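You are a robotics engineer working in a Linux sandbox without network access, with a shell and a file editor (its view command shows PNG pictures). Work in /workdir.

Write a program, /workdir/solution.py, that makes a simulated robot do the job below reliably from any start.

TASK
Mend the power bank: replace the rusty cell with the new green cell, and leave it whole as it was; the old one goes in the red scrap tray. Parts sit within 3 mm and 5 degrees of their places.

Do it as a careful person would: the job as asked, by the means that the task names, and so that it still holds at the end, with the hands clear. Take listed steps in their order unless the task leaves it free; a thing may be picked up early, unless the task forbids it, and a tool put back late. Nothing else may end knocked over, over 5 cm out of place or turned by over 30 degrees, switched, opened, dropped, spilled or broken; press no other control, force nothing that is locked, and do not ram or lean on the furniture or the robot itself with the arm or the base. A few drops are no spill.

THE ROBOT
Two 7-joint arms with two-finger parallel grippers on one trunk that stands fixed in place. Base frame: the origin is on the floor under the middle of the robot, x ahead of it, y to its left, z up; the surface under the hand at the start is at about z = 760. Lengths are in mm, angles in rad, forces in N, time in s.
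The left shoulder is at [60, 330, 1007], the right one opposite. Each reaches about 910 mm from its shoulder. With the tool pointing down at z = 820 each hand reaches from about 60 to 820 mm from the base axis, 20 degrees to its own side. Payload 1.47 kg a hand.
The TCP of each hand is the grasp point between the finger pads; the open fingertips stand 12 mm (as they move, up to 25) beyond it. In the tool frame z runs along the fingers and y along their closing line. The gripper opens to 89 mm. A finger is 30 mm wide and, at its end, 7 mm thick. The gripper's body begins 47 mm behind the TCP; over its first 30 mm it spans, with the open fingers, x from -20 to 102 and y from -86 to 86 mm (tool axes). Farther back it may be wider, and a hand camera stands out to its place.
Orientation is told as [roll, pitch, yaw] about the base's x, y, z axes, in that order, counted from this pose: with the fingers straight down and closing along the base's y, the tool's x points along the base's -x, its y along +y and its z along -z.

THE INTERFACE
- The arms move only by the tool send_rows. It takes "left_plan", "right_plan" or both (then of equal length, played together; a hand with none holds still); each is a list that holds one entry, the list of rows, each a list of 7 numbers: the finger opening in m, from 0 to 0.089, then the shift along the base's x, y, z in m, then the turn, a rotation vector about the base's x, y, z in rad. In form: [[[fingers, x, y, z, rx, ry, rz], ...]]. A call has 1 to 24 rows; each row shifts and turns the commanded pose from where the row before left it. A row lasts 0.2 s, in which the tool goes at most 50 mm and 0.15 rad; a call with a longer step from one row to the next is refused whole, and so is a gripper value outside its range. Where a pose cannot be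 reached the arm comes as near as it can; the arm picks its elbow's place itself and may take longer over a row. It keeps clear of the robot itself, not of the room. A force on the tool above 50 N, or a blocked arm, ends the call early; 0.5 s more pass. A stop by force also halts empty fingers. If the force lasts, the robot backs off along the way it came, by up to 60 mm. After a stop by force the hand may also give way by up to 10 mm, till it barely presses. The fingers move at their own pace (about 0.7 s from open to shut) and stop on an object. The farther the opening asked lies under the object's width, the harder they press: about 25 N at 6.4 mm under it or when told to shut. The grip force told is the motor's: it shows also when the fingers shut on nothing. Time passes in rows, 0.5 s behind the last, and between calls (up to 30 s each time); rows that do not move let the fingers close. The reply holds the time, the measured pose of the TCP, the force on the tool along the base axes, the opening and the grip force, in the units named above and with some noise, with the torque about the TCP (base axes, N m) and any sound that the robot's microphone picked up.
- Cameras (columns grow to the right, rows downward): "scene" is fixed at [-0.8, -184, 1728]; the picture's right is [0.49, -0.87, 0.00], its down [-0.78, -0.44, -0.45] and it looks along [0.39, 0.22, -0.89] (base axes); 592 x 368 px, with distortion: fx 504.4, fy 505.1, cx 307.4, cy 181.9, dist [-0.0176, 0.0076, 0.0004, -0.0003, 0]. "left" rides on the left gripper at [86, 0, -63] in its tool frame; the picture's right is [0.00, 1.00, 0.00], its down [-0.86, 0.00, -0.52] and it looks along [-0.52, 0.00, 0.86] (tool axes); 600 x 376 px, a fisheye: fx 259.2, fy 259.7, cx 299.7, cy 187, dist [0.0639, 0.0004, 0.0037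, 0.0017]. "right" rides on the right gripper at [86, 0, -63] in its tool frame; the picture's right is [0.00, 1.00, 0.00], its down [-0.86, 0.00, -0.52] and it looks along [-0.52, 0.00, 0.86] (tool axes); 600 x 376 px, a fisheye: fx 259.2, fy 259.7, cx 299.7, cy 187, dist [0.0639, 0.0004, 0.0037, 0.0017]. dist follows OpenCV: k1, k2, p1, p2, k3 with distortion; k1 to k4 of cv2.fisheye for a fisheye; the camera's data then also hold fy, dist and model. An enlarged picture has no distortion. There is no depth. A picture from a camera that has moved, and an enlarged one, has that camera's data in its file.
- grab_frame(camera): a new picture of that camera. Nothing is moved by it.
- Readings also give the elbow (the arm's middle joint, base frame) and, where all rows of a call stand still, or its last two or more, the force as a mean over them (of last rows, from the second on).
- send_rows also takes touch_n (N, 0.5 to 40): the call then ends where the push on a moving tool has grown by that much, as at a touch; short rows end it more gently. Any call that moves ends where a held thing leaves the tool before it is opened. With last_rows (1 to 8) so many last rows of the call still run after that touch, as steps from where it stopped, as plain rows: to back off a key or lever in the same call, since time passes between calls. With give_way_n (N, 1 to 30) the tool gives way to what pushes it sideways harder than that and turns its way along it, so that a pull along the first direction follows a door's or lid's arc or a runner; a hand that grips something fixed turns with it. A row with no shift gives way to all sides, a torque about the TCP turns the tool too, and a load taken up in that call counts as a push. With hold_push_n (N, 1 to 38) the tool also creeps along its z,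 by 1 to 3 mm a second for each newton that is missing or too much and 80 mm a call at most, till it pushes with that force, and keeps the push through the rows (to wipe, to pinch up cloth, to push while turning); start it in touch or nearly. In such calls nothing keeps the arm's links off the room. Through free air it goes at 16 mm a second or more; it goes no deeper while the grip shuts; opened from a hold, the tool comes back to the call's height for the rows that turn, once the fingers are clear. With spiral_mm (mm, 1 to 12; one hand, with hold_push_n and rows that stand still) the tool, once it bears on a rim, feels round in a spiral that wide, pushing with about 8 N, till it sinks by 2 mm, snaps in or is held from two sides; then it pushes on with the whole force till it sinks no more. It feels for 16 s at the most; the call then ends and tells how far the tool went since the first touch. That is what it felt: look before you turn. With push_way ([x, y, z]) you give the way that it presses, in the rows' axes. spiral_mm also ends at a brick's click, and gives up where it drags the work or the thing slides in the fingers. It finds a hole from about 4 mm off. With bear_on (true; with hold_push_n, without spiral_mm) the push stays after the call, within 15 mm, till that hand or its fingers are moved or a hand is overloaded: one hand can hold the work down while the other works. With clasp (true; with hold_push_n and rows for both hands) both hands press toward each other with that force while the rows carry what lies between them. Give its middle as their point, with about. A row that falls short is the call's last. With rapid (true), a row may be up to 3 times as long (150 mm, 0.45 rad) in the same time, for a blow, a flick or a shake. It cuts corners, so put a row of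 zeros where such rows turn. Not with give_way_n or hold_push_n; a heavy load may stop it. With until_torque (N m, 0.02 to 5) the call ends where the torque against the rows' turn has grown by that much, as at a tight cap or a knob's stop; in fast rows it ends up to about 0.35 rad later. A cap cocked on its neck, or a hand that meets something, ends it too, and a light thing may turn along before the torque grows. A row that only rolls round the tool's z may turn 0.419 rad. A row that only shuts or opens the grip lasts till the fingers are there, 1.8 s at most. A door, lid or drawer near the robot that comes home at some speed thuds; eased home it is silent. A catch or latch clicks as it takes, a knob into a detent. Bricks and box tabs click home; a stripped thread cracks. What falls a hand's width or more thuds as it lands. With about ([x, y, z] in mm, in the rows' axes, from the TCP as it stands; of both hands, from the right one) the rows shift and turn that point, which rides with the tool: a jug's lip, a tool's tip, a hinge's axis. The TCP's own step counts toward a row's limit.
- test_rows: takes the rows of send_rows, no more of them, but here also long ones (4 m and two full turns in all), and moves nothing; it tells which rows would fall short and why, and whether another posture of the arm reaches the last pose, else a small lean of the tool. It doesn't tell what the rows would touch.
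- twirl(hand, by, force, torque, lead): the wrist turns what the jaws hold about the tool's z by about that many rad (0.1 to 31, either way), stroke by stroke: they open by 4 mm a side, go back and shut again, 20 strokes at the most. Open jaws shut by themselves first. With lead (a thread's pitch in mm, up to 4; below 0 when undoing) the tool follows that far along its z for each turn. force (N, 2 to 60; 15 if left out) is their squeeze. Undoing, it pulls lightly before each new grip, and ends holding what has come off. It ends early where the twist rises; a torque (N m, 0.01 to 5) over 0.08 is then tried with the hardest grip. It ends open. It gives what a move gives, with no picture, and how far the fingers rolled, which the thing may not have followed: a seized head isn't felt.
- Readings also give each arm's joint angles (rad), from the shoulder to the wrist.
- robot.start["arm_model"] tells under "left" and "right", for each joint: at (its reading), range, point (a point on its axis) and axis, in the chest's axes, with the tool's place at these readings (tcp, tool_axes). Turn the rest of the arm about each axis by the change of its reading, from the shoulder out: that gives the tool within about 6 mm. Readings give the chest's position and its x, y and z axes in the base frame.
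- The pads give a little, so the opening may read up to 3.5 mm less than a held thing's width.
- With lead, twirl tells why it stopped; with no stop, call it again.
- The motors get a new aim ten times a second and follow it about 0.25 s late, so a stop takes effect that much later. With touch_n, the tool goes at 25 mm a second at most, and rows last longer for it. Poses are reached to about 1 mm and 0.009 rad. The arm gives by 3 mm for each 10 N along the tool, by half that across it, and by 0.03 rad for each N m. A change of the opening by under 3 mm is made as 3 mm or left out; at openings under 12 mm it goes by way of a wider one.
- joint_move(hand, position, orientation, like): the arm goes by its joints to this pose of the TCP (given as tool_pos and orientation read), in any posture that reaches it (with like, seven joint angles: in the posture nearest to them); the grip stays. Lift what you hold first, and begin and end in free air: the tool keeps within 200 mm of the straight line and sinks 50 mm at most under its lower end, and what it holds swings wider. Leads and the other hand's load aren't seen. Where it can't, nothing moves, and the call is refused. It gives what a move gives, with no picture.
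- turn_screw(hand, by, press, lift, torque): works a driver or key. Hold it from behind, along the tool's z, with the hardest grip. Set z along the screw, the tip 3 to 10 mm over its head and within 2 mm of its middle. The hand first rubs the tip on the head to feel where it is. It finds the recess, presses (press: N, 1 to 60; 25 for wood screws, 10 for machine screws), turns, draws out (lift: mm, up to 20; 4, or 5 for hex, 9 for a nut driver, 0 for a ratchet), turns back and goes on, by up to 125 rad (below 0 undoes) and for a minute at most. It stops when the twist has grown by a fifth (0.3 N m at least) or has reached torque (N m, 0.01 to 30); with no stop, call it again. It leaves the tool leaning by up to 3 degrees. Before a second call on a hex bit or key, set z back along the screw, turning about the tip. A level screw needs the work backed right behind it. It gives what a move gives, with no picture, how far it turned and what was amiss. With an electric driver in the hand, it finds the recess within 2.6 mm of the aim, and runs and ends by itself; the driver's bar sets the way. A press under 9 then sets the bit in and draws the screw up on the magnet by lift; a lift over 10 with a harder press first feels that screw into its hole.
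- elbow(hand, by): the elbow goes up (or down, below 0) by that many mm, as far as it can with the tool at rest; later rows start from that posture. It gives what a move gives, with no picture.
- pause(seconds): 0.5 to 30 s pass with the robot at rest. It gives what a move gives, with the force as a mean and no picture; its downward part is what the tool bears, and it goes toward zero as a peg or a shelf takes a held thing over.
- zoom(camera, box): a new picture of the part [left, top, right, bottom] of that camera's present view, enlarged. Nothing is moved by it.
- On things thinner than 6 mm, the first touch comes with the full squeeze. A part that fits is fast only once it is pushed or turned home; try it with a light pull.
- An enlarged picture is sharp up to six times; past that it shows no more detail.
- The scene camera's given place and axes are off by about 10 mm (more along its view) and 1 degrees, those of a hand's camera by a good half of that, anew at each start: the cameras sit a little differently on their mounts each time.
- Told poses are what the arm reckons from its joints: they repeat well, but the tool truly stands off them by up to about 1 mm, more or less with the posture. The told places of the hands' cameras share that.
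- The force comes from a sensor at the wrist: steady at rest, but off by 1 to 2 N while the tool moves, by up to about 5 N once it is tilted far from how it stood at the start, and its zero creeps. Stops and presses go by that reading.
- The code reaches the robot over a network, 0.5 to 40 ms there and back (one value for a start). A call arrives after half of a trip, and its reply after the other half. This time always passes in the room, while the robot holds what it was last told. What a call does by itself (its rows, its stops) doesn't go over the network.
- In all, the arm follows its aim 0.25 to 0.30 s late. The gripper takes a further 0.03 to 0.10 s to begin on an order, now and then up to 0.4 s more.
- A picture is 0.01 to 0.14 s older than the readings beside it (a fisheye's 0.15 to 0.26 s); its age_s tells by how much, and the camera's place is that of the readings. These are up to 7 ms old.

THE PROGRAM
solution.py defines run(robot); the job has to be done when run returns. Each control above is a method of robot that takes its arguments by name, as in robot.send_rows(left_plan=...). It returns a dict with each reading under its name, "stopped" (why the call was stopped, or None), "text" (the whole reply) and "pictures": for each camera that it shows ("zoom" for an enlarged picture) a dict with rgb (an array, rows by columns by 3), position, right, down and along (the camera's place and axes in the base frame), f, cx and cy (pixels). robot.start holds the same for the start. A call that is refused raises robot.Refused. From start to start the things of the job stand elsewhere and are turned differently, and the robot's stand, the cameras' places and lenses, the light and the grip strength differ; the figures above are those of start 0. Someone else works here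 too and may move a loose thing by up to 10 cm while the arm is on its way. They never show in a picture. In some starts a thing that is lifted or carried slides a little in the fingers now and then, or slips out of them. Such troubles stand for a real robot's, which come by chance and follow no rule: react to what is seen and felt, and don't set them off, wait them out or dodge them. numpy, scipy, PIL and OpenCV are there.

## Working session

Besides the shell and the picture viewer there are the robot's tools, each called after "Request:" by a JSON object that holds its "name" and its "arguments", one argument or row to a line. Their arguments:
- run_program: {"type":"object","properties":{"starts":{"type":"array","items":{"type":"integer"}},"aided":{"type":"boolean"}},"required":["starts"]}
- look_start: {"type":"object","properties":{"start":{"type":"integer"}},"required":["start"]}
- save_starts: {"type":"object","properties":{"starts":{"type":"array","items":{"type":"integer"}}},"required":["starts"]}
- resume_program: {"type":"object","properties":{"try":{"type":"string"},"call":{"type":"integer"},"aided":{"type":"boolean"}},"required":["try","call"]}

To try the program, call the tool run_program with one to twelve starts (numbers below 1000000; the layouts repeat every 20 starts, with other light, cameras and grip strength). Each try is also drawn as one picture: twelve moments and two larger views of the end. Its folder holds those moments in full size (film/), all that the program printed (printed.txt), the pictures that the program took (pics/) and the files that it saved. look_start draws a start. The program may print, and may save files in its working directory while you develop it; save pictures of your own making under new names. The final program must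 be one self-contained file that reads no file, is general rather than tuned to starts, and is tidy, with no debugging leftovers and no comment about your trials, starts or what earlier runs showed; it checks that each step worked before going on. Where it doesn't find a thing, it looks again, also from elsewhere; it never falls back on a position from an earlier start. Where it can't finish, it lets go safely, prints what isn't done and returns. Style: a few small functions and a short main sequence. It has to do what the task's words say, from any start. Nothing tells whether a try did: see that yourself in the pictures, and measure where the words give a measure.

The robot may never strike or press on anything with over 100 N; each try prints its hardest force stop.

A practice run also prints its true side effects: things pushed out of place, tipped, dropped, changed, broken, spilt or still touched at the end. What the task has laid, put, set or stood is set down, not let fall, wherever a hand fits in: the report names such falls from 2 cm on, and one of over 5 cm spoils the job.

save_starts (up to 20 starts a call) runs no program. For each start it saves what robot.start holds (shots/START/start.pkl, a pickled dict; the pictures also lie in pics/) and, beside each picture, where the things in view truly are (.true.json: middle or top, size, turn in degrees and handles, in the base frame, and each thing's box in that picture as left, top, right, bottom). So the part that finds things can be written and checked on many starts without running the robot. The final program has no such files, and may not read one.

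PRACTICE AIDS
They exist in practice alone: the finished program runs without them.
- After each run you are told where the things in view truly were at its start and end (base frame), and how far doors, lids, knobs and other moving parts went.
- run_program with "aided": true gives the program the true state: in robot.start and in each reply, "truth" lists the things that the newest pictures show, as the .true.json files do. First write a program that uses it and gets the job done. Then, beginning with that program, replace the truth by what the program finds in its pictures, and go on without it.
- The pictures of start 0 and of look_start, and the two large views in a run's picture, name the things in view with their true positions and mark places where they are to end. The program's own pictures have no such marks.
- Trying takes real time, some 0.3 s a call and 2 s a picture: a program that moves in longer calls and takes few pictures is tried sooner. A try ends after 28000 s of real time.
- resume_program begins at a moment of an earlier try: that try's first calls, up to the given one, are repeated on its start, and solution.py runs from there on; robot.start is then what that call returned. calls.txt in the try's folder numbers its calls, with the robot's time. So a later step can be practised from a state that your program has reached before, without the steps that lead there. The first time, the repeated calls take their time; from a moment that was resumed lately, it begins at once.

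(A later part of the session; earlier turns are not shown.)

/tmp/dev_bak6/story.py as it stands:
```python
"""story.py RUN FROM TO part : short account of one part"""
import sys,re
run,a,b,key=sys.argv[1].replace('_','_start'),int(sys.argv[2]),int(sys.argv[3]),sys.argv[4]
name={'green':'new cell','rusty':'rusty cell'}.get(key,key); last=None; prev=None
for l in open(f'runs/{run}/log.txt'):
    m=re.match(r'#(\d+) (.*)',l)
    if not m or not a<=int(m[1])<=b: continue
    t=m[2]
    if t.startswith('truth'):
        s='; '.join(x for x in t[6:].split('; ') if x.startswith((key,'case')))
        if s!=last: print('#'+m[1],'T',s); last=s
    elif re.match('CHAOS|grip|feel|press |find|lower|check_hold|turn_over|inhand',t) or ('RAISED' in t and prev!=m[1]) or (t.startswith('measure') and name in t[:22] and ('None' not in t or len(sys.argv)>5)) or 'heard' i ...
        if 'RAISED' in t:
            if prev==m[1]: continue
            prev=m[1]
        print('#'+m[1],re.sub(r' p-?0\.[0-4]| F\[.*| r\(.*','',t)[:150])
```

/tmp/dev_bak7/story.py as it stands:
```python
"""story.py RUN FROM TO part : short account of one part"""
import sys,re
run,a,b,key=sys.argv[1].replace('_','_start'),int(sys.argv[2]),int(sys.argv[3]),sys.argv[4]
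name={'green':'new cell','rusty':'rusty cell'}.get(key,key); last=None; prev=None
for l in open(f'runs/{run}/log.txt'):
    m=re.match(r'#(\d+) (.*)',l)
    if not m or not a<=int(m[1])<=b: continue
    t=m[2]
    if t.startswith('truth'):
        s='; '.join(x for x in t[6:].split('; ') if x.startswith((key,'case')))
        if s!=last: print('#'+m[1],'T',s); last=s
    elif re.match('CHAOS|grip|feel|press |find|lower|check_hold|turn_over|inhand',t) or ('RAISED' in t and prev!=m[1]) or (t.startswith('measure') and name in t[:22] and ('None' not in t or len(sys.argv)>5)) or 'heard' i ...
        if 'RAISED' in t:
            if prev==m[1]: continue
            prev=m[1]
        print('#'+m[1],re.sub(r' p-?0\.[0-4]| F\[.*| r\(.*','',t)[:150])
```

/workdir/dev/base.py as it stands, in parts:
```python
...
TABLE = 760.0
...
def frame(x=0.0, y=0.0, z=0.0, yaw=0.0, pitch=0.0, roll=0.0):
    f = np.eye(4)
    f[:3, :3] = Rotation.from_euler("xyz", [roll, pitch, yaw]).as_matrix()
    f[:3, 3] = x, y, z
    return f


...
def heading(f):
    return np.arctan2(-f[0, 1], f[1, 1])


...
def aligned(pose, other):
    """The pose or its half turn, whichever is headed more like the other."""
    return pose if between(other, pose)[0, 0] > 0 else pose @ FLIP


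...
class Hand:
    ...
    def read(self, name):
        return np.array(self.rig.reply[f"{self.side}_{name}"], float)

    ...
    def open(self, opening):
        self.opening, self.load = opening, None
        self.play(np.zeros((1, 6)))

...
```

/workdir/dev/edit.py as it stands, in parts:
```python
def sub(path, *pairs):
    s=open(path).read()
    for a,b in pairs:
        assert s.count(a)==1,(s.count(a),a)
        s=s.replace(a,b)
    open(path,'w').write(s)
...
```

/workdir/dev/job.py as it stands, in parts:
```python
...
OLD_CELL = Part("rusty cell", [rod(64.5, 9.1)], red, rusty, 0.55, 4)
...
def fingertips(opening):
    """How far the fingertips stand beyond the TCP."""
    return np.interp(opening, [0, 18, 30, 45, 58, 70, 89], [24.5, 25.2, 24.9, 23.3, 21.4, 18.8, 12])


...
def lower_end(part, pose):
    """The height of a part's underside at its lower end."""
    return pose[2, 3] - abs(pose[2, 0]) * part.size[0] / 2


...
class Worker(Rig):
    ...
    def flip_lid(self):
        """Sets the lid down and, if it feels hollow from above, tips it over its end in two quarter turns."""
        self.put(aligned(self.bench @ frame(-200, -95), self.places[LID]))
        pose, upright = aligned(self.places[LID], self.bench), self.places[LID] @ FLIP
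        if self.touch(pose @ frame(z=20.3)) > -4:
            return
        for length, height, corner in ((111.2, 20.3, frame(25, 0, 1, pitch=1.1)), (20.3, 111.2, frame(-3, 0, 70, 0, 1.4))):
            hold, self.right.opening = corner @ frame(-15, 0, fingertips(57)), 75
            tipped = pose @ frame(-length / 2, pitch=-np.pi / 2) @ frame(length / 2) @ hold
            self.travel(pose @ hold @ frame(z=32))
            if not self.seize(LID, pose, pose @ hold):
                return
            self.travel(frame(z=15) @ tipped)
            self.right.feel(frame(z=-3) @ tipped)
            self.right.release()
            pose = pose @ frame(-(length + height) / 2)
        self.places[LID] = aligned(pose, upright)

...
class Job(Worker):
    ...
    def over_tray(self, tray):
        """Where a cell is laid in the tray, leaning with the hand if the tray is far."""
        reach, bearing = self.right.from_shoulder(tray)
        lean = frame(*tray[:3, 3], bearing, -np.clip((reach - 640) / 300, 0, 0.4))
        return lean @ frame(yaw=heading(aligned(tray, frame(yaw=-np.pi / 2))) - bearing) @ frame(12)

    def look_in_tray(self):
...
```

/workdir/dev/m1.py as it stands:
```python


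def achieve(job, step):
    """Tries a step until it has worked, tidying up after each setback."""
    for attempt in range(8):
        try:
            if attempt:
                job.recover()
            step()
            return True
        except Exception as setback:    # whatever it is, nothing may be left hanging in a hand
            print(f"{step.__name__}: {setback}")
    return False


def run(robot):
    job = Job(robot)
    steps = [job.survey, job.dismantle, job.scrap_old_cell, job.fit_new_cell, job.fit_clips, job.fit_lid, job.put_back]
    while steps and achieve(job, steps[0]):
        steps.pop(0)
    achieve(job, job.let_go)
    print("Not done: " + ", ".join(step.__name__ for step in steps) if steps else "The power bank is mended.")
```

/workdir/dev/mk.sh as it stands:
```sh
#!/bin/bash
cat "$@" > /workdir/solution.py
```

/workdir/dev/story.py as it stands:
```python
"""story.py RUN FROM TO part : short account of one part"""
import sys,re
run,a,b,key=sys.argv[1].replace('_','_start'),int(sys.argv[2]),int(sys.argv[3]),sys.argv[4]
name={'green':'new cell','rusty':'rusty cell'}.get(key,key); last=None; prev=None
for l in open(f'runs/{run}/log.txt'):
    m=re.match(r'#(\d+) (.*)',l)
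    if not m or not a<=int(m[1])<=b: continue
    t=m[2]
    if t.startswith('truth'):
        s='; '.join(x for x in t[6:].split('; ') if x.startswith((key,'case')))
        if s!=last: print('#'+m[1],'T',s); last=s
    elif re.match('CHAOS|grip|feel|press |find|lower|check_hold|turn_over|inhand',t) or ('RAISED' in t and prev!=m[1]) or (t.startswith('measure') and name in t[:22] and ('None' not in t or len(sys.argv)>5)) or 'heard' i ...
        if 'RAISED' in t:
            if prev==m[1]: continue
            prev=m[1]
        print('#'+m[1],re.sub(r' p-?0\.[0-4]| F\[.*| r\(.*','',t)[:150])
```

View /workdir/runs/058_start86/film.png

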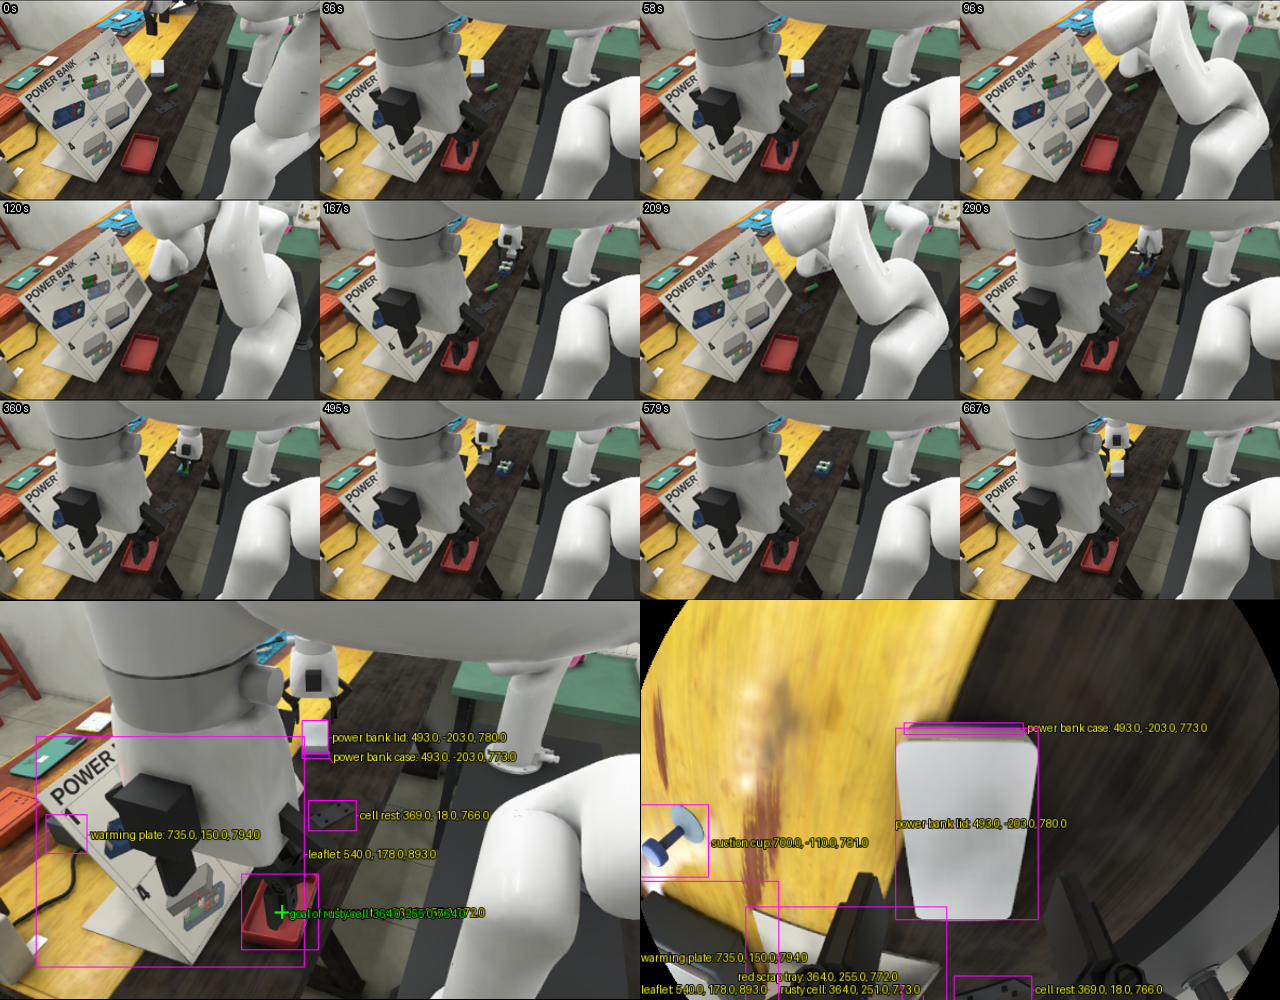

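```bash
cd /workdir && python - <<'E'
exec(open('dev/edit.py').read())
sub(J,
('''        for length, height, corner in ((111.2, 20.3, frame(25, 0, 1, pitch=1.1)), (20.3, 111.2, frame(-3, 0, 70, 0, 1.4))):
            hold, self.right.opening = corner @ frame(-15, 0, fingertips(57)), 75
''','''        for length, height, x, z, lean in ((111.2, 20.3, 25, 1, 1.1), (20.3, 111.2, -3, 70, 1.4)):
            hold, self.right.opening = frame(x, 0, z, pitch=lean) @ frame(-15, 0, fingertips(57)), 75
'''))
E
awk 'length>120' dev/base.py dev/vis.py dev/job.py dev/m1.py; dev/mk.sh dev/base.py dev/vis.py dev/job.py dev/m1.py dev/log.py; python -c "import solution"; rm -f log.txt; rm -rf /tmp/dev_bak8; cp -r dev /tmp/dev_bak8
```

```text
(no output)
```

Request:
{"name": "run_program", "arguments": {
  "starts": [90,91,92,93,94,95,96,97,98,99],
  "aided": true
}}

```text
start 90: the program ran to its end; ended at 455 s after 368 calls; force stops 0; side effects: none; picture: runs/059_start90/film.png
truly, at the start (base frame, mm): power bank case middle [557.0, -206.0, 773.0], turned -77.0 degrees; green cell middle [496.0, -37.0, 769.0], turned -85.0 degrees; power bank lid middle [557.0, -206.0, 780.0], turned -77.0 degrees; red scrap tray top [411.0, 262.0, 764.0], turned -99.0 degrees; cell rest middle [406.0, 85.0, 766.0], turned -91.0 degrees; leaflet middle [594.0, 251.0, 893.0], turned -88.0 degrees; red scrap tray middle [411.0, 262.0, 772.0], turned -99.0 degrees; warming plate middle [785.0, 150.0, 794.0], turned 90.0 degrees; suction cup middle [750.0, -110.0, 781.0], turned 90.0 degrees
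truly, at the end (base frame, mm): power bank case middle [557.0, -206.0, 773.0], turned -76.0 degrees; green cell middle [540.0, -194.0, 772.0], turned -76.0 degrees; power bank lid middle [557.0, -206.0, 780.0], turned -77.0 degrees; rusty cell middle [402.0, 248.0, 773.0], turned -100.0 degrees; red scrap tray top [411.0, 263.0, 764.0], turned -99.0 degrees; suction cup middle [750.0, -110.0, 781.0], turned 90.0 degrees; cell rest middle [406.0, 85.0, 766.0], turned -91.0 degrees; red scrap tray middle [411.0, 263.0, 772.0], turned -99.0 degrees; warming plate middle [785.0, 150.0, 794.0], turned 90.0 degrees
truly, parts that move: screwdriver swivel cap turns from 0 (shut) to 360 (open) degrees: -0 at the start, -0 to -0 on the way, -0 at the end
The power bank is mended.

start 91: the program ran to its end; ended at 570 s after 444 calls; force stops 0; side effects: none; picture: runs/059_start91/film.png
truly, at the start (base frame, mm): power bank case middle [561.0, -136.0, 773.0], turned -135.0 degrees; green cell middle [336.0, -68.0, 769.0], turned -6.0 degrees; power bank lid middle [561.0, -136.0, 780.0], turned -135.0 degrees; red scrap tray top [370.0, 181.0, 764.0], turned -92.0 degrees; leaflet middle [554.0, 190.0, 893.0], turned -90.0 degrees; red scrap tray middle [370.0, 181.0, 772.0], turned -92.0 degrees; cell rest middle [392.0, 17.0, 766.0], turned -105.0 degrees; warming plate middle [735.0, 100.0, 794.0], turned 90.0 degrees; warming plate cord middle [722.0, 305.0, 767.0]; warming plate plug middle [730.0, 393.0, 818.0], turned 0.0 degrees
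truly, at the end (base frame, mm): power bank case middle [562.0, -137.0, 773.0], turned -134.0 degrees; green cell middle [561.0, -116.0, 772.0], turned -134.0 degrees; power bank lid middle [562.0, -137.0, 780.0], turned -134.0 degrees; rusty cell middle [369.0, 169.0, 773.0], turned -92.0 degrees; red scrap tray top [370.0, 182.0, 764.0], turned -92.0 degrees; suction cup middle [700.0, -160.0, 781.0], turned 90.0 degrees; cell rest middle [392.0, 17.0, 766.0], turned -105.0 degrees; warming plate middle [735.0, 100.0, 794.0], turned 90.0 degrees; leaflet middle [554.0, 190.0, 893.0], turned -90.0 degrees; red scrap tray middle [370.0, 182.0, 772.0], turned -92.0 degrees
truly, parts that move: screwdriver swivel cap turns from 0 (shut) to 360 (open) degrees: -0 at the start, -0 to -0 on the way, -0 at the end
fit_clips: the middle clip is not between the fingers
fit_clips: the middle clip has slid in the fingers
The power bank is mended.

start 92: the program ran to its end; ended at 423 s after 334 calls; force stops 0; side effects: none; picture: runs/059_start92/film.png
truly, at the start (base frame, mm): power bank case middle [506.0, -261.0, 773.0], turned -1.0 degrees; green cell middle [502.0, -164.0, 769.0], turned -61.0 degrees; power bank lid middle [506.0, -261.0, 780.0], turned -1.0 degrees; red scrap tray top [413.0, 139.0, 764.0], turned -99.0 degrees; leaflet middle [591.0, 144.0, 893.0], turned -92.0 degrees; cell rest middle [436.0, -55.0, 766.0], turned -112.0 degrees; red scrap tray middle [413.0, 139.0, 772.0], turned -99.0 degrees; warming plate middle [785.0, 50.0, 794.0], turned 90.0 degrees; suction cup middle [750.0, -210.0, 781.0], turned 90.0 degrees
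truly, at the end (base frame, mm): power bank case middle [507.0, -262.0, 773.0], turned 0.0 degrees; green cell middle [493.0, -276.0, 772.0], turned 0.0 degrees; power bank lid middle [507.0, -262.0, 780.0], turned 0.0 degrees; rusty cell middle [412.0, 126.0, 773.0], turned -100.0 degrees; red scrap tray top [414.0, 140.0, 764.0], turned -99.0 degrees; cell rest middle [436.0, -55.0, 766.0], turned -112.0 degrees; suction cup middle [750.0, -210.0, 781.0], turned 90.0 degrees; leaflet middle [591.0, 144.0, 893.0], turned -92.0 degrees; warming plate middle [785.0, 50.0, 794.0], turned 90.0 degrees; red scrap tray middle [414.0, 140.0, 772.0], turned -99.0 degrees
truly, parts that move: screwdriver swivel cap turns from 0 (shut) to 360 (open) degrees: -0 at the start, -0 to -0 on the way, -0 at the end
The power bank is mended.

start 93: the program ran to its end; ended at 572 s after 427 calls; force stops 0; side effects: none; picture: runs/059_start93/film.png
truly, at the start (base frame, mm): power bank case middle [470.0, -209.0, 773.0], turned -170.0 degrees; green cell middle [384.0, -55.0, 769.0], turned -167.0 degrees; power bank lid middle [470.0, -209.0, 780.0], turned -170.0 degrees; red scrap tray top [372.0, 217.0, 764.0], turned -83.0 degrees; leaflet middle [543.0, 197.0, 893.0], turned -88.0 degrees; cell rest middle [387.0, 58.0, 766.0], turned -112.0 degrees; red scrap tray middle [372.0, 217.0, 772.0], turned -83.0 degrees; warming plate middle [735.0, 100.0, 794.0], turned 90.0 degrees; warming plate cord middle [722.0, 305.0, 767.0]; suction cup middle [700.0, -160.0, 781.0], turned 90.0 degrees; warming plate plug middle [730.0, 393.0, 818.0], turned 0.0 degrees
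truly, at the end (base frame, mm): power bank case middle [470.0, -210.0, 773.0], turned -170.0 degrees; green cell middle [482.0, -193.0, 772.0], turned -170.0 degrees; power bank lid middle [470.0, -210.0, 780.0], turned -170.0 degrees; rusty cell middle [374.0, 205.0, 773.0], turned -83.0 degrees; red scrap tray top [372.0, 218.0, 764.0], turned -83.0 degrees; suction cup middle [700.0, -160.0, 781.0], turned 90.0 degrees; cell rest middle [387.0, 58.0, 766.0], turned -112.0 degrees; leaflet middle [543.0, 197.0, 893.0], turned -88.0 degrees; red scrap tray middle [372.0, 218.0, 772.0], turned -83.0 degrees
truly, parts that move: screwdriver swivel cap turns from 0 (shut) to 360 (open) degrees: -0 at the start, -0 to -0 on the way, -0 at the end
The power bank is mended.

start 94: the program ran to its end; ended at 469 s after 377 calls; force stops 0; side effects: none; picture: runs/059_start94/film.png
truly, at the start (base frame, mm): power bank case middle [423.0, -14.0, 773.0], turned -33.0 degrees; green cell middle [323.0, 194.0, 769.0], turned -42.0 degrees; power bank lid middle [423.0, -14.0, 780.0], turned -33.0 degrees; red scrap tray top [375.0, 313.0, 764.0], turned -100.0 degrees; leaflet middle [554.0, 290.0, 893.0], turned -90.0 degrees; red scrap tray middle [375.0, 313.0, 772.0], turned -100.0 degrees; cell rest middle [414.0, 112.0, 766.0], turned -87.0 degrees; suction cup middle [700.0, -60.0, 781.0], turned 90.0 degrees; warming plate middle [735.0, 200.0, 794.0], turned 90.0 degrees
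truly, at the end (base frame, mm): power bank case middle [423.0, -14.0, 773.0], turned -33.0 degrees; green cell middle [402.0, -17.0, 772.0], turned -32.0 degrees; power bank lid middle [423.0, -14.0, 780.0], turned -33.0 degrees; rusty cell middle [372.0, 304.0, 773.0], turned -98.0 degrees; red scrap tray top [376.0, 318.0, 764.0], turned -101.0 degrees; cell rest middle [414.0, 112.0, 766.0], turned -87.0 degrees; suction cup middle [700.0, -60.0, 781.0], turned 90.0 degrees; leaflet middle [554.0, 290.0, 893.0], turned -90.0 degrees; red scrap tray middle [376.0, 318.0, 772.0], turned -101.0 degrees; warming plate middle [735.0, 200.0, 794.0], turned 90.0 degrees
truly, parts that move: screwdriver swivel cap turns from 0 (shut) to 360 (open) degrees: -0 at the start, -0 to -0 on the way, -0 at the end
put_back: the power bank slipped out of the fingers
put_back: the power bank slipped out of the fingers
The power bank is mended.

start 95: the program ran to its end; ended at 490 s after 371 calls; force stops 0; side effects: none; picture: runs/059_start95/film.png
truly, at the start (base frame, mm): power bank case middle [346.0, -157.0, 773.0], turned -65.0 degrees; green cell middle [499.0, -138.0, 769.0], turned 25.0 degrees; power bank lid middle [346.0, -157.0, 780.0], turned -65.0 degrees; red scrap tray top [326.0, 145.0, 764.0], turned -83.0 degrees; leaflet middle [504.0, 140.0, 893.0], turned -90.0 degrees; cell rest middle [361.0, -6.0, 766.0], turned -103.0 degrees; suction cup middle [650.0, -210.0, 781.0], turned 90.0 degrees; warming plate middle [685.0, 50.0, 794.0], turned 90.0 degrees; red scrap tray middle [326.0, 145.0, 772.0], turned -83.0 degrees; warming plate cord middle [672.0, 255.0, 767.0]
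truly, at the end (base frame, mm): power bank case middle [346.0, -157.0, 773.0], turned -66.0 degrees; green cell middle [327.0, -149.0, 772.0], turned -66.0 degrees; power bank lid middle [346.0, -157.0, 780.0], turned -65.0 degrees; rusty cell middle [328.0, 133.0, 773.0], turned -83.0 degrees; red scrap tray top [326.0, 145.0, 764.0], turned -83.0 degrees; cell rest middle [361.0, -6.0, 766.0], turned -103.0 degrees; red scrap tray middle [326.0, 145.0, 772.0], turned -83.0 degrees; leaflet middle [504.0, 140.0, 893.0], turned -90.0 degrees; suction cup middle [650.0, -210.0, 781.0], turned 90.0 degrees; warming plate middle [685.0, 50.0, 794.0], turned 90.0 degrees
truly, parts that move: screwdriver swivel cap turns from 0 (shut) to 360 (open) degrees: -0 at the start, -0 to -0 on the way, -0 at the end
dismantle: the power bank slipped out of the fingers
The power bank is mended.

start 96: the program ran to its end; ended at 646 s after 537 calls; force stops 0; side effects: none; picture: runs/059_start96/film.png
truly, at the start (base frame, mm): power bank case middle [531.0, -208.0, 773.0], turned -78.0 degrees; green cell middle [378.0, -166.0, 769.0], turned 98.0 degrees; power bank lid middle [531.0, -208.0, 780.0], turned -78.0 degrees; red scrap tray top [371.0, 86.0, 764.0], turned -109.0 degrees; leaflet middle [552.0, 102.0, 893.0], turned -90.0 degrees; red scrap tray middle [371.0, 86.0, 772.0], turned -109.0 degrees; cell rest middle [409.0, -53.0, 766.0], turned -93.0 degrees; suction cup middle [700.0, -260.0, 781.0], turned 90.0 degrees
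truly, at the end (base frame, mm): power bank case middle [532.0, -208.0, 773.0], turned -78.0 degrees; green cell middle [515.0, -197.0, 772.0], turned -77.0 degrees; power bank lid middle [532.0, -208.0, 780.0], turned -77.0 degrees; rusty cell middle [367.0, 73.0, 773.0], turned -107.0 degrees; red scrap tray top [372.0, 86.0, 764.0], turned -109.0 degrees; suction cup middle [700.0, -260.0, 781.0], turned 90.0 degrees; cell rest middle [409.0, -53.0, 766.0], turned -93.0 degrees; warming plate middle [735.0, 0.0, 794.0], turned 90.0 degrees; leaflet middle [552.0, 102.0, 893.0], turned -90.0 degrees; red scrap tray middle [372.0, 86.0, 772.0], turned -109.0 degrees; magnifying glass middle [895.0, -90.0, 769.0], turned 98.0 degrees
truly, parts that move: screwdriver swivel cap turns from 0 (shut) to 360 (open) degrees: -0 at the start, -0 to -0 on the way, -0 at the end
fit_clips: the middle clip did not snap home
fit_clips: the middle clip slipped out of the fingers
fit_clips: the middle clip slipped out of the fingers
fit_clips: the end clip is not between the fingers
fit_clips: the end clip was hemmed in
The power bank is mended.

start 97: the program ran to its end; ended at 596 s after 448 calls; force stops 0; side effects: none; picture: runs/059_start97/film.png
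truly, at the start (base frame, mm): power bank case middle [546.0, -313.0, 773.0], turned -150.0 degrees; green cell middle [372.0, -242.0, 769.0], turned -15.0 degrees; power bank lid middle [546.0, -313.0, 780.0], turned -150.0 degrees; red scrap tray top [325.0, 79.0, 764.0], turned -77.0 degrees; leaflet middle [504.0, 90.0, 893.0], turned -90.0 degrees; cell rest middle [343.0, -63.0, 766.0], turned -106.0 degrees; red scrap tray middle [325.0, 79.0, 772.0], turned -77.0 degrees; warming plate middle [685.0, 0.0, 794.0], turned 90.0 degrees; suction cup middle [650.0, -260.0, 781.0], turned 90.0 degrees
truly, at the end (base frame, mm): power bank case middle [546.0, -312.0, 773.0], turned -150.0 degrees; green cell middle [552.0, -293.0, 772.0], turned -150.0 degrees; power bank lid middle [547.0, -312.0, 780.0], turned -150.0 degrees; rusty cell middle [330.0, 68.0, 773.0], turned 103.0 degrees; red scrap tray top [326.0, 80.0, 764.0], turned -77.0 degrees; suction cup middle [650.0, -260.0, 781.0], turned 90.0 degrees; warming plate power key middle [755.0, -80.0, 793.0], slid to -0.0 (shut 0.0, open 2.0); cell rest middle [343.0, -63.0, 766.0], turned -106.0 degrees; warming plate middle [685.0, 0.0, 794.0], turned 90.0 degrees; leaflet middle [504.0, 90.0, 893.0], turned -90.0 degrees; magnifying glass middle [845.0, -90.0, 769.0], turned 98.0 degrees
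truly, parts that move: warming plate power key slides from 0 (shut) to 2 (open) mm: -0 at the start, -0 to -0 on the way, -0 at the end; warming plate heat dial turns from 0 (shut) to 240 (open) degrees: 0 at the start, 0 to 0 on the way, 0 at the end; screwdriver swivel cap turns from 0 (shut) to 360 (open) degrees: -0 at the start, -0 to -0 on the way, -0 at the end
scrap_old_cell: the rusty cell slipped out of the fingers
fit_clips: the end clip is not between the fingers
The power bank is mended.

start 98: the program ran to its end; ended at 477 s after 375 calls; force stops 0; side effects: none; picture: runs/059_start98/film.png
truly, at the start (base frame, mm): power bank case middle [599.0, -92.0, 773.0], turned -89.0 degrees; green cell middle [497.0, 122.0, 769.0], turned 143.0 degrees; power bank lid middle [599.0, -92.0, 780.0], turned -89.0 degrees; red scrap tray top [487.0, 275.0, 764.0], turned -101.0 degrees; cell rest middle [481.0, 40.0, 766.0], turned -112.0 degrees; leaflet middle [654.0, 240.0, 893.0], turned -90.0 degrees; red scrap tray middle [487.0, 275.0, 772.0], turned -101.0 degrees
truly, at the end (base frame, mm): power bank case middle [599.0, -92.0, 773.0], turned -89.0 degrees; green cell middle [584.0, -79.0, 772.0], turned -89.0 degrees; power bank lid middle [599.0, -92.0, 780.0], turned -90.0 degrees; rusty cell middle [484.0, 280.0, 773.0], turned -103.0 degrees; red scrap tray top [490.0, 295.0, 764.0], turned -102.0 degrees; cell rest middle [481.0, 40.0, 766.0], turned -112.0 degrees; suction cup middle [800.0, -110.0, 781.0], turned 90.0 degrees; leaflet middle [654.0, 240.0, 893.0], turned -90.0 degrees; warming plate middle [835.0, 150.0, 794.0], turned 90.0 degrees; red scrap tray middle [490.0, 295.0, 772.0], turned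 -102.0 degrees
truly, parts that move: screwdriver swivel cap turns from 0 (shut) to 360 (open) degrees: -0 at the start, -0 to -0 on the way, -0 at the end
The power bank is mended.

start 99: the program ran to its end; ended at 512 s after 415 calls; force stops 0; side effects: none; picture: runs/059_start99/film.png
truly, at the start (base frame, mm): power bank case middle [581.0, -99.0, 773.0], turned -75.0 degrees; green cell middle [452.0, 140.0, 769.0], turned -14.0 degrees; power bank lid middle [581.0, -99.0, 780.0], turned -75.0 degrees; red scrap tray top [463.0, 226.0, 764.0], turned -82.0 degrees; red scrap tray middle [463.0, 226.0, 772.0], turned -82.0 degrees; cell rest middle [465.0, 48.0, 766.0], turned -106.0 degrees; leaflet middle [638.0, 290.0, 893.0], turned -91.0 degrees
truly, at the end (base frame, mm): power bank case middle [582.0, -99.0, 773.0], turned -74.0 degrees; green cell middle [564.0, -89.0, 772.0], turned -74.0 degrees; power bank lid middle [582.0, -99.0, 780.0], turned -74.0 degrees; rusty cell middle [464.0, 204.0, 773.0], turned -82.0 degrees; red scrap tray top [464.0, 226.0, 764.0], turned -82.0 degrees; cell rest middle [465.0, 48.0, 766.0], turned -106.0 degrees; suction cup middle [800.0, -60.0, 781.0], turned 90.0 degrees; red scrap tray middle [464.0, 226.0, 772.0], turned -82.0 degrees; leaflet middle [638.0, 290.0, 893.0], turned -91.0 degrees; warming plate middle [835.0, 200.0, 794.0], turned 90.0 degrees
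truly, parts that move: screwdriver swivel cap turns from 0 (shut) to 360 (open) degrees: -0 at the start, -0 to -0 on the way, -0 at the end
fit_new_cell: the new cell was hemmed in
fit_lid: the lid slipped out of the fingers
put_back: the power bank slipped out of the fingers
The power bank is mended.
```

```bash
cd /workdir && grep -A26 "fetch_old_cell" runs/059_start98/log.txt | grep -v "truth\|inhand" | sed 's/ p-\?0\.[0-3]//g' | cut -c1-200 | head -18; grep -h "measure \[scrap" runs/059_start98/log.txt | head -3| cut -c1-140; echo; grep -h "scrap tray" runs/059_start94/log.txt | cut -c1-130; echo; N=$(grep -m1 "press_home.*RAISED" runs/059_start96/log.txt | sed 's/#\([0-9]*\).*/\1/'); python dev/story.py 059_96 $((N-28)) $((N+6)) clip
```

```text
#139 fetch_old_cell [] -> None 
#142 travel [(484.1 258.1 818.6 y-103.2 p18.4)] -> None clear 44 j7 -0.22 elbow 1167.2
#144 measure [scrap tray (492.0 277.5 760.0 y78.1)] 3 -> (488.5 289.4 760.0 y77.6) 0.00 0.59
#145 travel [(480.3 269.5 818.0 y-103.8 p19.9)] -> None clear 47 j7 -0.211 elbow 1161.1
#147 measure [scrap tray (488.5 289.4 760.0 y77.6)] 3 -> (489.2 293.2 760.0 y77.6) 0.67 0.86
#148 travel [(480.0 271.7 820.2 y-103.9 p20.4)] -> None clear 48 j7 -0.194 elbow 1163.2
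#151 feel [(480.0 271.7 796.2 y-103.9 p20.4)] -> 5.5 r(479.1 271.2 801.8 y-103.8 p20.3) F[0.2 0.1 0.2] op17.7/15.2
#151 lower [(487.1 282.1 755.8 y-103.9 p20.6) 764.0] -> -6.5 
#155 travel [(480.8 273.0 817.8 y-103.9 p20.6)] -> None clear 47 j7 -0.19 elbow 1160.9
#157 measure [scrap tray (489.2 293.2 760.0 y77.6)] 3 -> (490.4 295.0 760.0 y77.7) 0.84 0.84
#157 scrap_old_cell [] -> None 
#159 travel [(490.9 -185.4 835.0 y90.1)] -> None clear 156 j7 1.815 elbow 1288.3
#161 measure [case (491.0 -210.4 760.0 y-89.9)] 3 -> (491.5 -209.7 760.0 y-89.9) 0.91 0.91
#161 contents new cell 0.75 -0.68
#161 contents None -0.57 -0.68
#164 travel [(506.1 114.1 831.2 y-43.9)] -> None clear 32 j7 -1.457 elbow 1199.0
#166 measure [new cell (506.1 114.1 760.0 y136.1)] 3 -> None 0.13 0.17 0.21 0.17 0.48 0.56 0.57 0.54
#166 travel [(506.1 114.5 831.0 y-44.1)] -> None clear 32 j7 -1.457 elbow 1199.0
#9 measure [scrap tray (492.2 278.8 760.0 y77.8 p-0.0)] 3 -> (492.0 277.5 760.0 y78.1 p-0.0) 0.97 0.94
#11 measure [scrap tray (492.0 277.5 760.0 y78.1 p-0.0)] 4 -> (487.6 274.3 762.6 y78.1 p-0.0) 0.86 0.86
#144 measure [scrap tray (492.0 277.5 760.0 y78.1 p-0.0)] 3 -> (488.5 289.4 760.0 y77.6 p-0.0) 0.00 0.59

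#9 measure [scrap tray (375.4 330.4 760.0 y80.1 p-0.0)] 3 -> (373.9 329.3 760.0 y82.8 p-0.0) 0.86 0.88
#9 measure [scrap tray (372.9 315.8 760.0 y80.1 p-0.0)] 3 -> (373.3 325.2 760.0 y82.2 p-0.0) 0.60 0.86
#11 measure [scrap tray (373.3 325.2 760.0 y82.2 p-0.0)] 4 -> (372.6 321.2 765.4 y80.8 p-0.0) 1.00 1.00
#11 find [scrap tray] -> (373.3 325.2 760.0 y82.2 p-0.0) 
#147 measure [scrap tray (373.3 325.2 760.0 y82.2 p-0.0)] 3 -> (374.4 317.9 760.0 y81.8 p-0.0) 0.41 0.40
#157 measure [scrap tray (374.4 317.9 760.0 y81.8 p-0.0)] 3 -> (375.6 318.2 760.0 y81.2 p-0.0) 0.50 0.46

#229 feel [(393.3 -352.3 814.6 y89.9)] -> 0.2
#231 press [(393.3 -352.3 798.6 y89.9) 13] -> None
#233 T case [394 -346 773] -90/0; clip [393 -353 789] -90/0
#233 inhand middle clip [ -0.7   0.5 -20.5] yaw 0 tilt 0 hold (-0.3 0.0 24.1 y180.0)
#233 measure [middle clip (393.5 -352.5 785.4 y-90.2)] 1 -> (393.5 -352.2 785.4 y-90.2) 0.87 0.90 0.46 0.87 0.90 0.46
#233 check_hold [] -> None (0.1 0.0 24.1 y180.0)
#235 feel [(393.3 -353.8 814.6 y89.9)] -> 0.8
#240 press [(393.3 -353.8 798.6 y89.9) 13] -> None
#248 press [(384.1 -353.4 788.0 y89.8) 32] -> None
#254 press [(384.1 -353.4 788.0 y89.8) 40] -> None
#255 press_home [middle clip] RAISED the middle clip did not snap home
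#260 T case [396 -346 773] -91/0; clip [395 -355 787] -91/35
#260 measure [middle clip (394.1 -353.4 782.4 y-90.2)] 4 -> (395.2 -356.9 784.5 y-87.3) 0.38 0.59 0.53 0.59 0.93 0.59 0.61 0.88
```

```bash
cd /workdir && python - <<'E'
exec(open('dev/edit.py').read())
sub(J,
('''        return lean @ frame(yaw=heading(aligned(tray, frame(yaw=-np.pi / 2))) - bearing) @ frame(12)
''','''        pose = lean @ frame(yaw=heading(aligned(tray, frame(yaw=-np.pi / 2))) - bearing) @ frame(12)
        return frame(z=TABLE - lower_end(OLD_CELL, pose)) @ pose
'''))
E
dev/mk.sh dev/base.py dev/vis.py dev/job.py dev/m1.py dev/log.py; python -c "import solution"; rm -f log.txt; python -m pyflakes --version 2>&1 | head -1; sed -n '/def over_tray/,/def bring/p' dev/job.py
```

```text
python3.13: No module named pyflakes
    def over_tray(self, tray):
        """Where a cell is laid in the tray, leaning with the hand if the tray is far."""
        reach, bearing = self.right.from_shoulder(tray)
        lean = frame(*tray[:3, 3], bearing, -np.clip((reach - 640) / 300, 0, 0.4))
        pose = lean @ frame(yaw=heading(aligned(tray, frame(yaw=-np.pi / 2))) - bearing) @ frame(12)
        return frame(z=TABLE - lower_end(OLD_CELL, pose)) @ pose

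    def look_in_tray(self):
        """The rusty spots within the tray's walls, in its frame, if there are enough of them for the cell."""
        shot = self.follow(TRAY, lambda tray: frame(z=CARRY) @ self.over_tray(tray) @ OLD_CELL.grasp())
        rgb, grid = plan_view(shot, self.places[TRAY] @ frame(z=14), np.arange(-58, 59), np.arange(-36, 37))
        spots = grid[rusty(rgb) > 0.25]
        return spots if len(spots) > 200 else []

    def fetch_old_cell(self):
        """Takes the rusty cell from the case, from the table or off the tray's rim, unless it lies well in the tray."""
        case, shot = self.inspect()
        seats = [case @ seat for seat in CELL_SEATS if contents(shot, case @ seat) is OLD_CELL]
        if seats:
            return self.lift_out(OLD_CELL, seats[0])
        spots = self.look_in_tray()
        if not len(spots):
            self.take(OLD_CELL)
        elif np.any(np.percentile(np.abs(spots), 97, axis=0) > [52, 32]):
            dx, dy, x, y = cv2.fitLine(spots, cv2.DIST_HUBER, 0, 0.01, 0.01)[:, 0]
            pose = self.places[TRAY] @ frame(x, y, 4, np.arctan2(dy, dx))
            self.pick_off(OLD_CELL, pose, pose @ self.best_hold(OLD_CELL.grasp(), pose))

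    def scrap_old_cell(self):
        self.fetch_old_cell()
        if self.right.load:
            self.right.hold = frame(yaw=heading(self.right.hold)) @ self.right.hold
            self.look_in_tray()
            self.lower(self.over_tray(self.places[TRAY]), TABLE + 4)
            self.right.release(8)
        if not len(self.look_in_tray()):
            raise Setback("the rusty cell is not in the tray")

    def bring(self, part, seat):
```

Request:
{"name": "run_program", "arguments": {
  "starts": [98,94,84,79],
  "aided": true
}}

```text
start 98: the program ran to its end; ended at 463 s after 358 calls; force stops 0; side effects: none; picture: runs/060_start98/film.png
truly, at the start (base frame, mm): power bank case middle [599.0, -92.0, 773.0], turned -89.0 degrees; green cell middle [497.0, 122.0, 769.0], turned 143.0 degrees; power bank lid middle [599.0, -92.0, 780.0], turned -89.0 degrees; red scrap tray top [487.0, 275.0, 764.0], turned -101.0 degrees; cell rest middle [481.0, 40.0, 766.0], turned -112.0 degrees; leaflet middle [654.0, 240.0, 893.0], turned -90.0 degrees; red scrap tray middle [487.0, 275.0, 772.0], turned -101.0 degrees
truly, at the end (base frame, mm): power bank case middle [599.0, -92.0, 773.0], turned -89.0 degrees; green cell middle [584.0, -76.0, 772.0], turned -89.0 degrees; power bank lid middle [599.0, -92.0, 780.0], turned -89.0 degrees; rusty cell middle [481.0, 258.0, 773.0], turned -100.0 degrees; red scrap tray top [487.0, 275.0, 764.0], turned -101.0 degrees; cell rest middle [481.0, 40.0, 766.0], turned -112.0 degrees; suction cup middle [800.0, -110.0, 781.0], turned 90.0 degrees; leaflet middle [654.0, 240.0, 893.0], turned -90.0 degrees; warming plate middle [835.0, 150.0, 794.0], turned 90.0 degrees; red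 scrap tray middle [487.0, 275.0, 772.0], turned -101.0 degrees
truly, parts that move: screwdriver swivel cap turns from 0 (shut) to 360 (open) degrees: -0 at the start, -0 to -0 on the way, -0 at the end
The power bank is mended.

start 94: the program ran to its end; ended at 434 s after 348 calls; force stops 0; side effects: none; picture: runs/060_start94/film.png
truly, at the start (base frame, mm): power bank case middle [423.0, -14.0, 773.0], turned -33.0 degrees; green cell middle [323.0, 194.0, 769.0], turned -42.0 degrees; power bank lid middle [423.0, -14.0, 780.0], turned -33.0 degrees; red scrap tray top [375.0, 313.0, 764.0], turned -100.0 degrees; leaflet middle [554.0, 290.0, 893.0], turned -90.0 degrees; red scrap tray middle [375.0, 313.0, 772.0], turned -100.0 degrees; cell rest middle [414.0, 112.0, 766.0], turned -87.0 degrees; suction cup middle [700.0, -60.0, 781.0], turned 90.0 degrees; warming plate middle [735.0, 200.0, 794.0], turned 90.0 degrees
truly, at the end (base frame, mm): power bank case middle [424.0, -14.0, 773.0], turned -33.0 degrees; green cell middle [403.0, -18.0, 772.0], turned -33.0 degrees; power bank lid middle [424.0, -14.0, 780.0], turned -33.0 degrees; rusty cell middle [377.0, 296.0, 773.0], turned -101.0 degrees; red scrap tray top [375.0, 313.0, 764.0], turned -100.0 degrees; cell rest middle [414.0, 112.0, 766.0], turned -87.0 degrees; suction cup middle [700.0, -60.0, 781.0], turned 90.0 degrees; leaflet middle [554.0, 290.0, 893.0], turned -90.0 degrees; red scrap tray middle [375.0, 313.0, 772.0], turned -100.0 degrees; warming plate middle [735.0, 200.0, 794.0], turned 90.0 degrees
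truly, parts that move: screwdriver swivel cap turns from 0 (shut) to 360 (open) degrees: -0 at the start, -0 to -0 on the way, -0 at the end
The power bank is mended.

start 84: the program ran to its end; ended at 446 s after 343 calls; force stops 0; side effects: none; picture: runs/060_start84/film.png
truly, at the start (base frame, mm): power bank case middle [513.0, -93.0, 773.0], turned -108.0 degrees; green cell middle [694.0, -102.0, 769.0], turned -147.0 degrees; power bank lid middle [513.0, -93.0, 780.0], turned -108.0 degrees; red scrap tray top [477.0, 270.0, 764.0], turned -93.0 degrees; cell rest middle [448.0, 118.0, 766.0], turned -105.0 degrees; red scrap tray middle [477.0, 270.0, 772.0], turned -93.0 degrees; leaflet middle [644.0, 233.0, 893.0], turned -89.0 degrees
truly, at the end (base frame, mm): power bank case middle [514.0, -92.0, 773.0], turned -109.0 degrees; green cell middle [505.0, -74.0, 772.0], turned -109.0 degrees; power bank lid middle [514.0, -92.0, 780.0], turned -109.0 degrees; rusty cell middle [479.0, 252.0, 773.0], turned -93.0 degrees; red scrap tray top [477.0, 270.0, 764.0], turned -93.0 degrees; cell rest middle [448.0, 118.0, 766.0], turned -105.0 degrees; suction cup middle [800.0, -110.0, 781.0], turned 90.0 degrees; leaflet middle [644.0, 233.0, 893.0], turned -89.0 degrees; red scrap tray middle [477.0, 270.0, 772.0], turned -93.0 degrees; warming plate middle [835.0, 150.0, 794.0], turned 90.0 degrees
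truly, parts that move: screwdriver swivel cap turns from 0 (shut) to 360 (open) degrees: -0 at the start, -0 to -0 on the way, -0 at the end
The power bank is mended.

start 79: the program ran to its end; ended at 455 s after 359 calls; force stops 0; side effects: none; picture: runs/060_start79/film.png
truly, at the start (base frame, mm): power bank case middle [581.0, -99.0, 773.0], turned -75.0 degrees; green cell middle [452.0, 140.0, 769.0], turned -14.0 degrees; power bank lid middle [581.0, -99.0, 780.0], turned -75.0 degrees; red scrap tray top [463.0, 226.0, 764.0], turned -82.0 degrees; red scrap tray middle [463.0, 226.0, 772.0], turned -82.0 degrees; leaflet middle [638.0, 290.0, 893.0], turned -91.0 degrees; cell rest middle [465.0, 48.0, 766.0], turned -106.0 degrees
truly, at the end (base frame, mm): power bank case middle [582.0, -99.0, 773.0], turned -75.0 degrees; green cell middle [563.0, -88.0, 772.0], turned -75.0 degrees; power bank lid middle [582.0, -99.0, 780.0], turned -75.0 degrees; rusty cell middle [465.0, 202.0, 773.0], turned -82.0 degrees; red scrap tray top [463.0, 226.0, 764.0], turned -82.0 degrees; cell rest middle [465.0, 48.0, 766.0], turned -106.0 degrees; suction cup middle [800.0, -60.0, 781.0], turned 90.0 degrees; red scrap tray middle [463.0, 226.0, 772.0], turned -82.0 degrees; leaflet middle [638.0, 290.0, 893.0], turned -91.0 degrees; warming plate middle [835.0, 200.0, 794.0], turned 90.0 degrees
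truly, parts that move: screwdriver swivel cap turns from 0 (shut) to 360 (open) degrees: -0 at the start, -0 to -0 on the way, -0 at the end
fit_new_cell: the new cell was hemmed in
The power bank is mended.
```

```bash
cd /workdir && ls -d runs/06* && dev/mk.sh dev/base.py dev/vis.py dev/job.py dev/m1.py && python -c "import solution" && ls log.txt 2>&1; rm -rf /tmp/dev_bak9; cp -r dev /tmp/dev_bak9; cp solution.py /tmp/solution_candidate1.py; wc -l solution.py; awk 'length>120' solution.py; grep -n -i "truth\|pickle\|open(\"\|chaos\|start [0-9]\|trial\|debug" solution.py; grep -n "#" solution.py | cut -c1-150; python - <<'E'
import ast,re
src=open('/workdir/solution.py').read(); t=ast.parse(src)
names=[n.name for n in ast.walk(t) if isinstance(n,(ast.FunctionDef,ast.ClassDef))]
names+=[x.id for n in t.body if isinstance(n,ast.Assign) for tg in n.targets for x in ast.walk(tg) if isinstance(x,ast.Name)]
names+=[a.asname or a.name for n in t.body if isinstance(n,(ast.Import,ast.ImportFrom)) for a in n.names]
print('used once only:',[n for n in set(names) if len(re.findall(r'\b'+n+r'\b',src))<2])
print(sorted(((n.end_lineno-n.lineno+1,n.name) for n in ast.walk(t) if isinstance(n,ast.FunctionDef)),reverse=True)[:6])
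E
```

```text
runs/060_start79
runs/060_start84
runs/060_start94
runs/060_start98
ls: cannot access 'log.txt': No such file or directory
1140 solution.py
26:# Geometry
85:# The robot
205:# Pictures
360:# The things
366:    colour: object              # what sets its edge off from the surroundings
367:    tint: object                # what fills it
369:    tips: float = 0             # height of the fingertips over its underside in a grip
370:    seat: object = None         # its pose in the case
371:    ends: object = None         # what tells its ends apart
401:# What a fit may change, out of x, y, z, yaw, pitch and roll
407:VICE = frame(16, 0, -7.5, pitch=np.pi / 2)      # the left hand's hold on the case
411:# Where parts are laid aside, counted from the bench: the free place on the table where the case is worked on
413:CARRY = 35.0                    # height of a load over the table on its way
414:RIM = 10.0                      # height of the case's rim
443:    outlines = part.outlines[:2] if 2 in free else part.outlines      # a clip stands on edge on the table only
513:# Looking and handling
524:        self.fast = [*CLIPS, LID]       # the parts that are snapped on the case, the topmost last
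525:        self.origins = {}               # where each part was first taken from
792:# The job
797:        self.stance = None      # how the case stood when it was taken apart
798:        self.askew = False      # whether the clips have to come off again
915:        if lever < -45:         # not seen, or so far from the left hand that the case would swivel
1129:        except Exception as setback:    # whatever it is, nothing may be left hanging in a hand
used once only: ['run']
[(30, 'calibrate'), (26, 'tangents'), (25, 'take'), (18, 'turn_over'), (18, 'bring'), (17, 'travel')]
```

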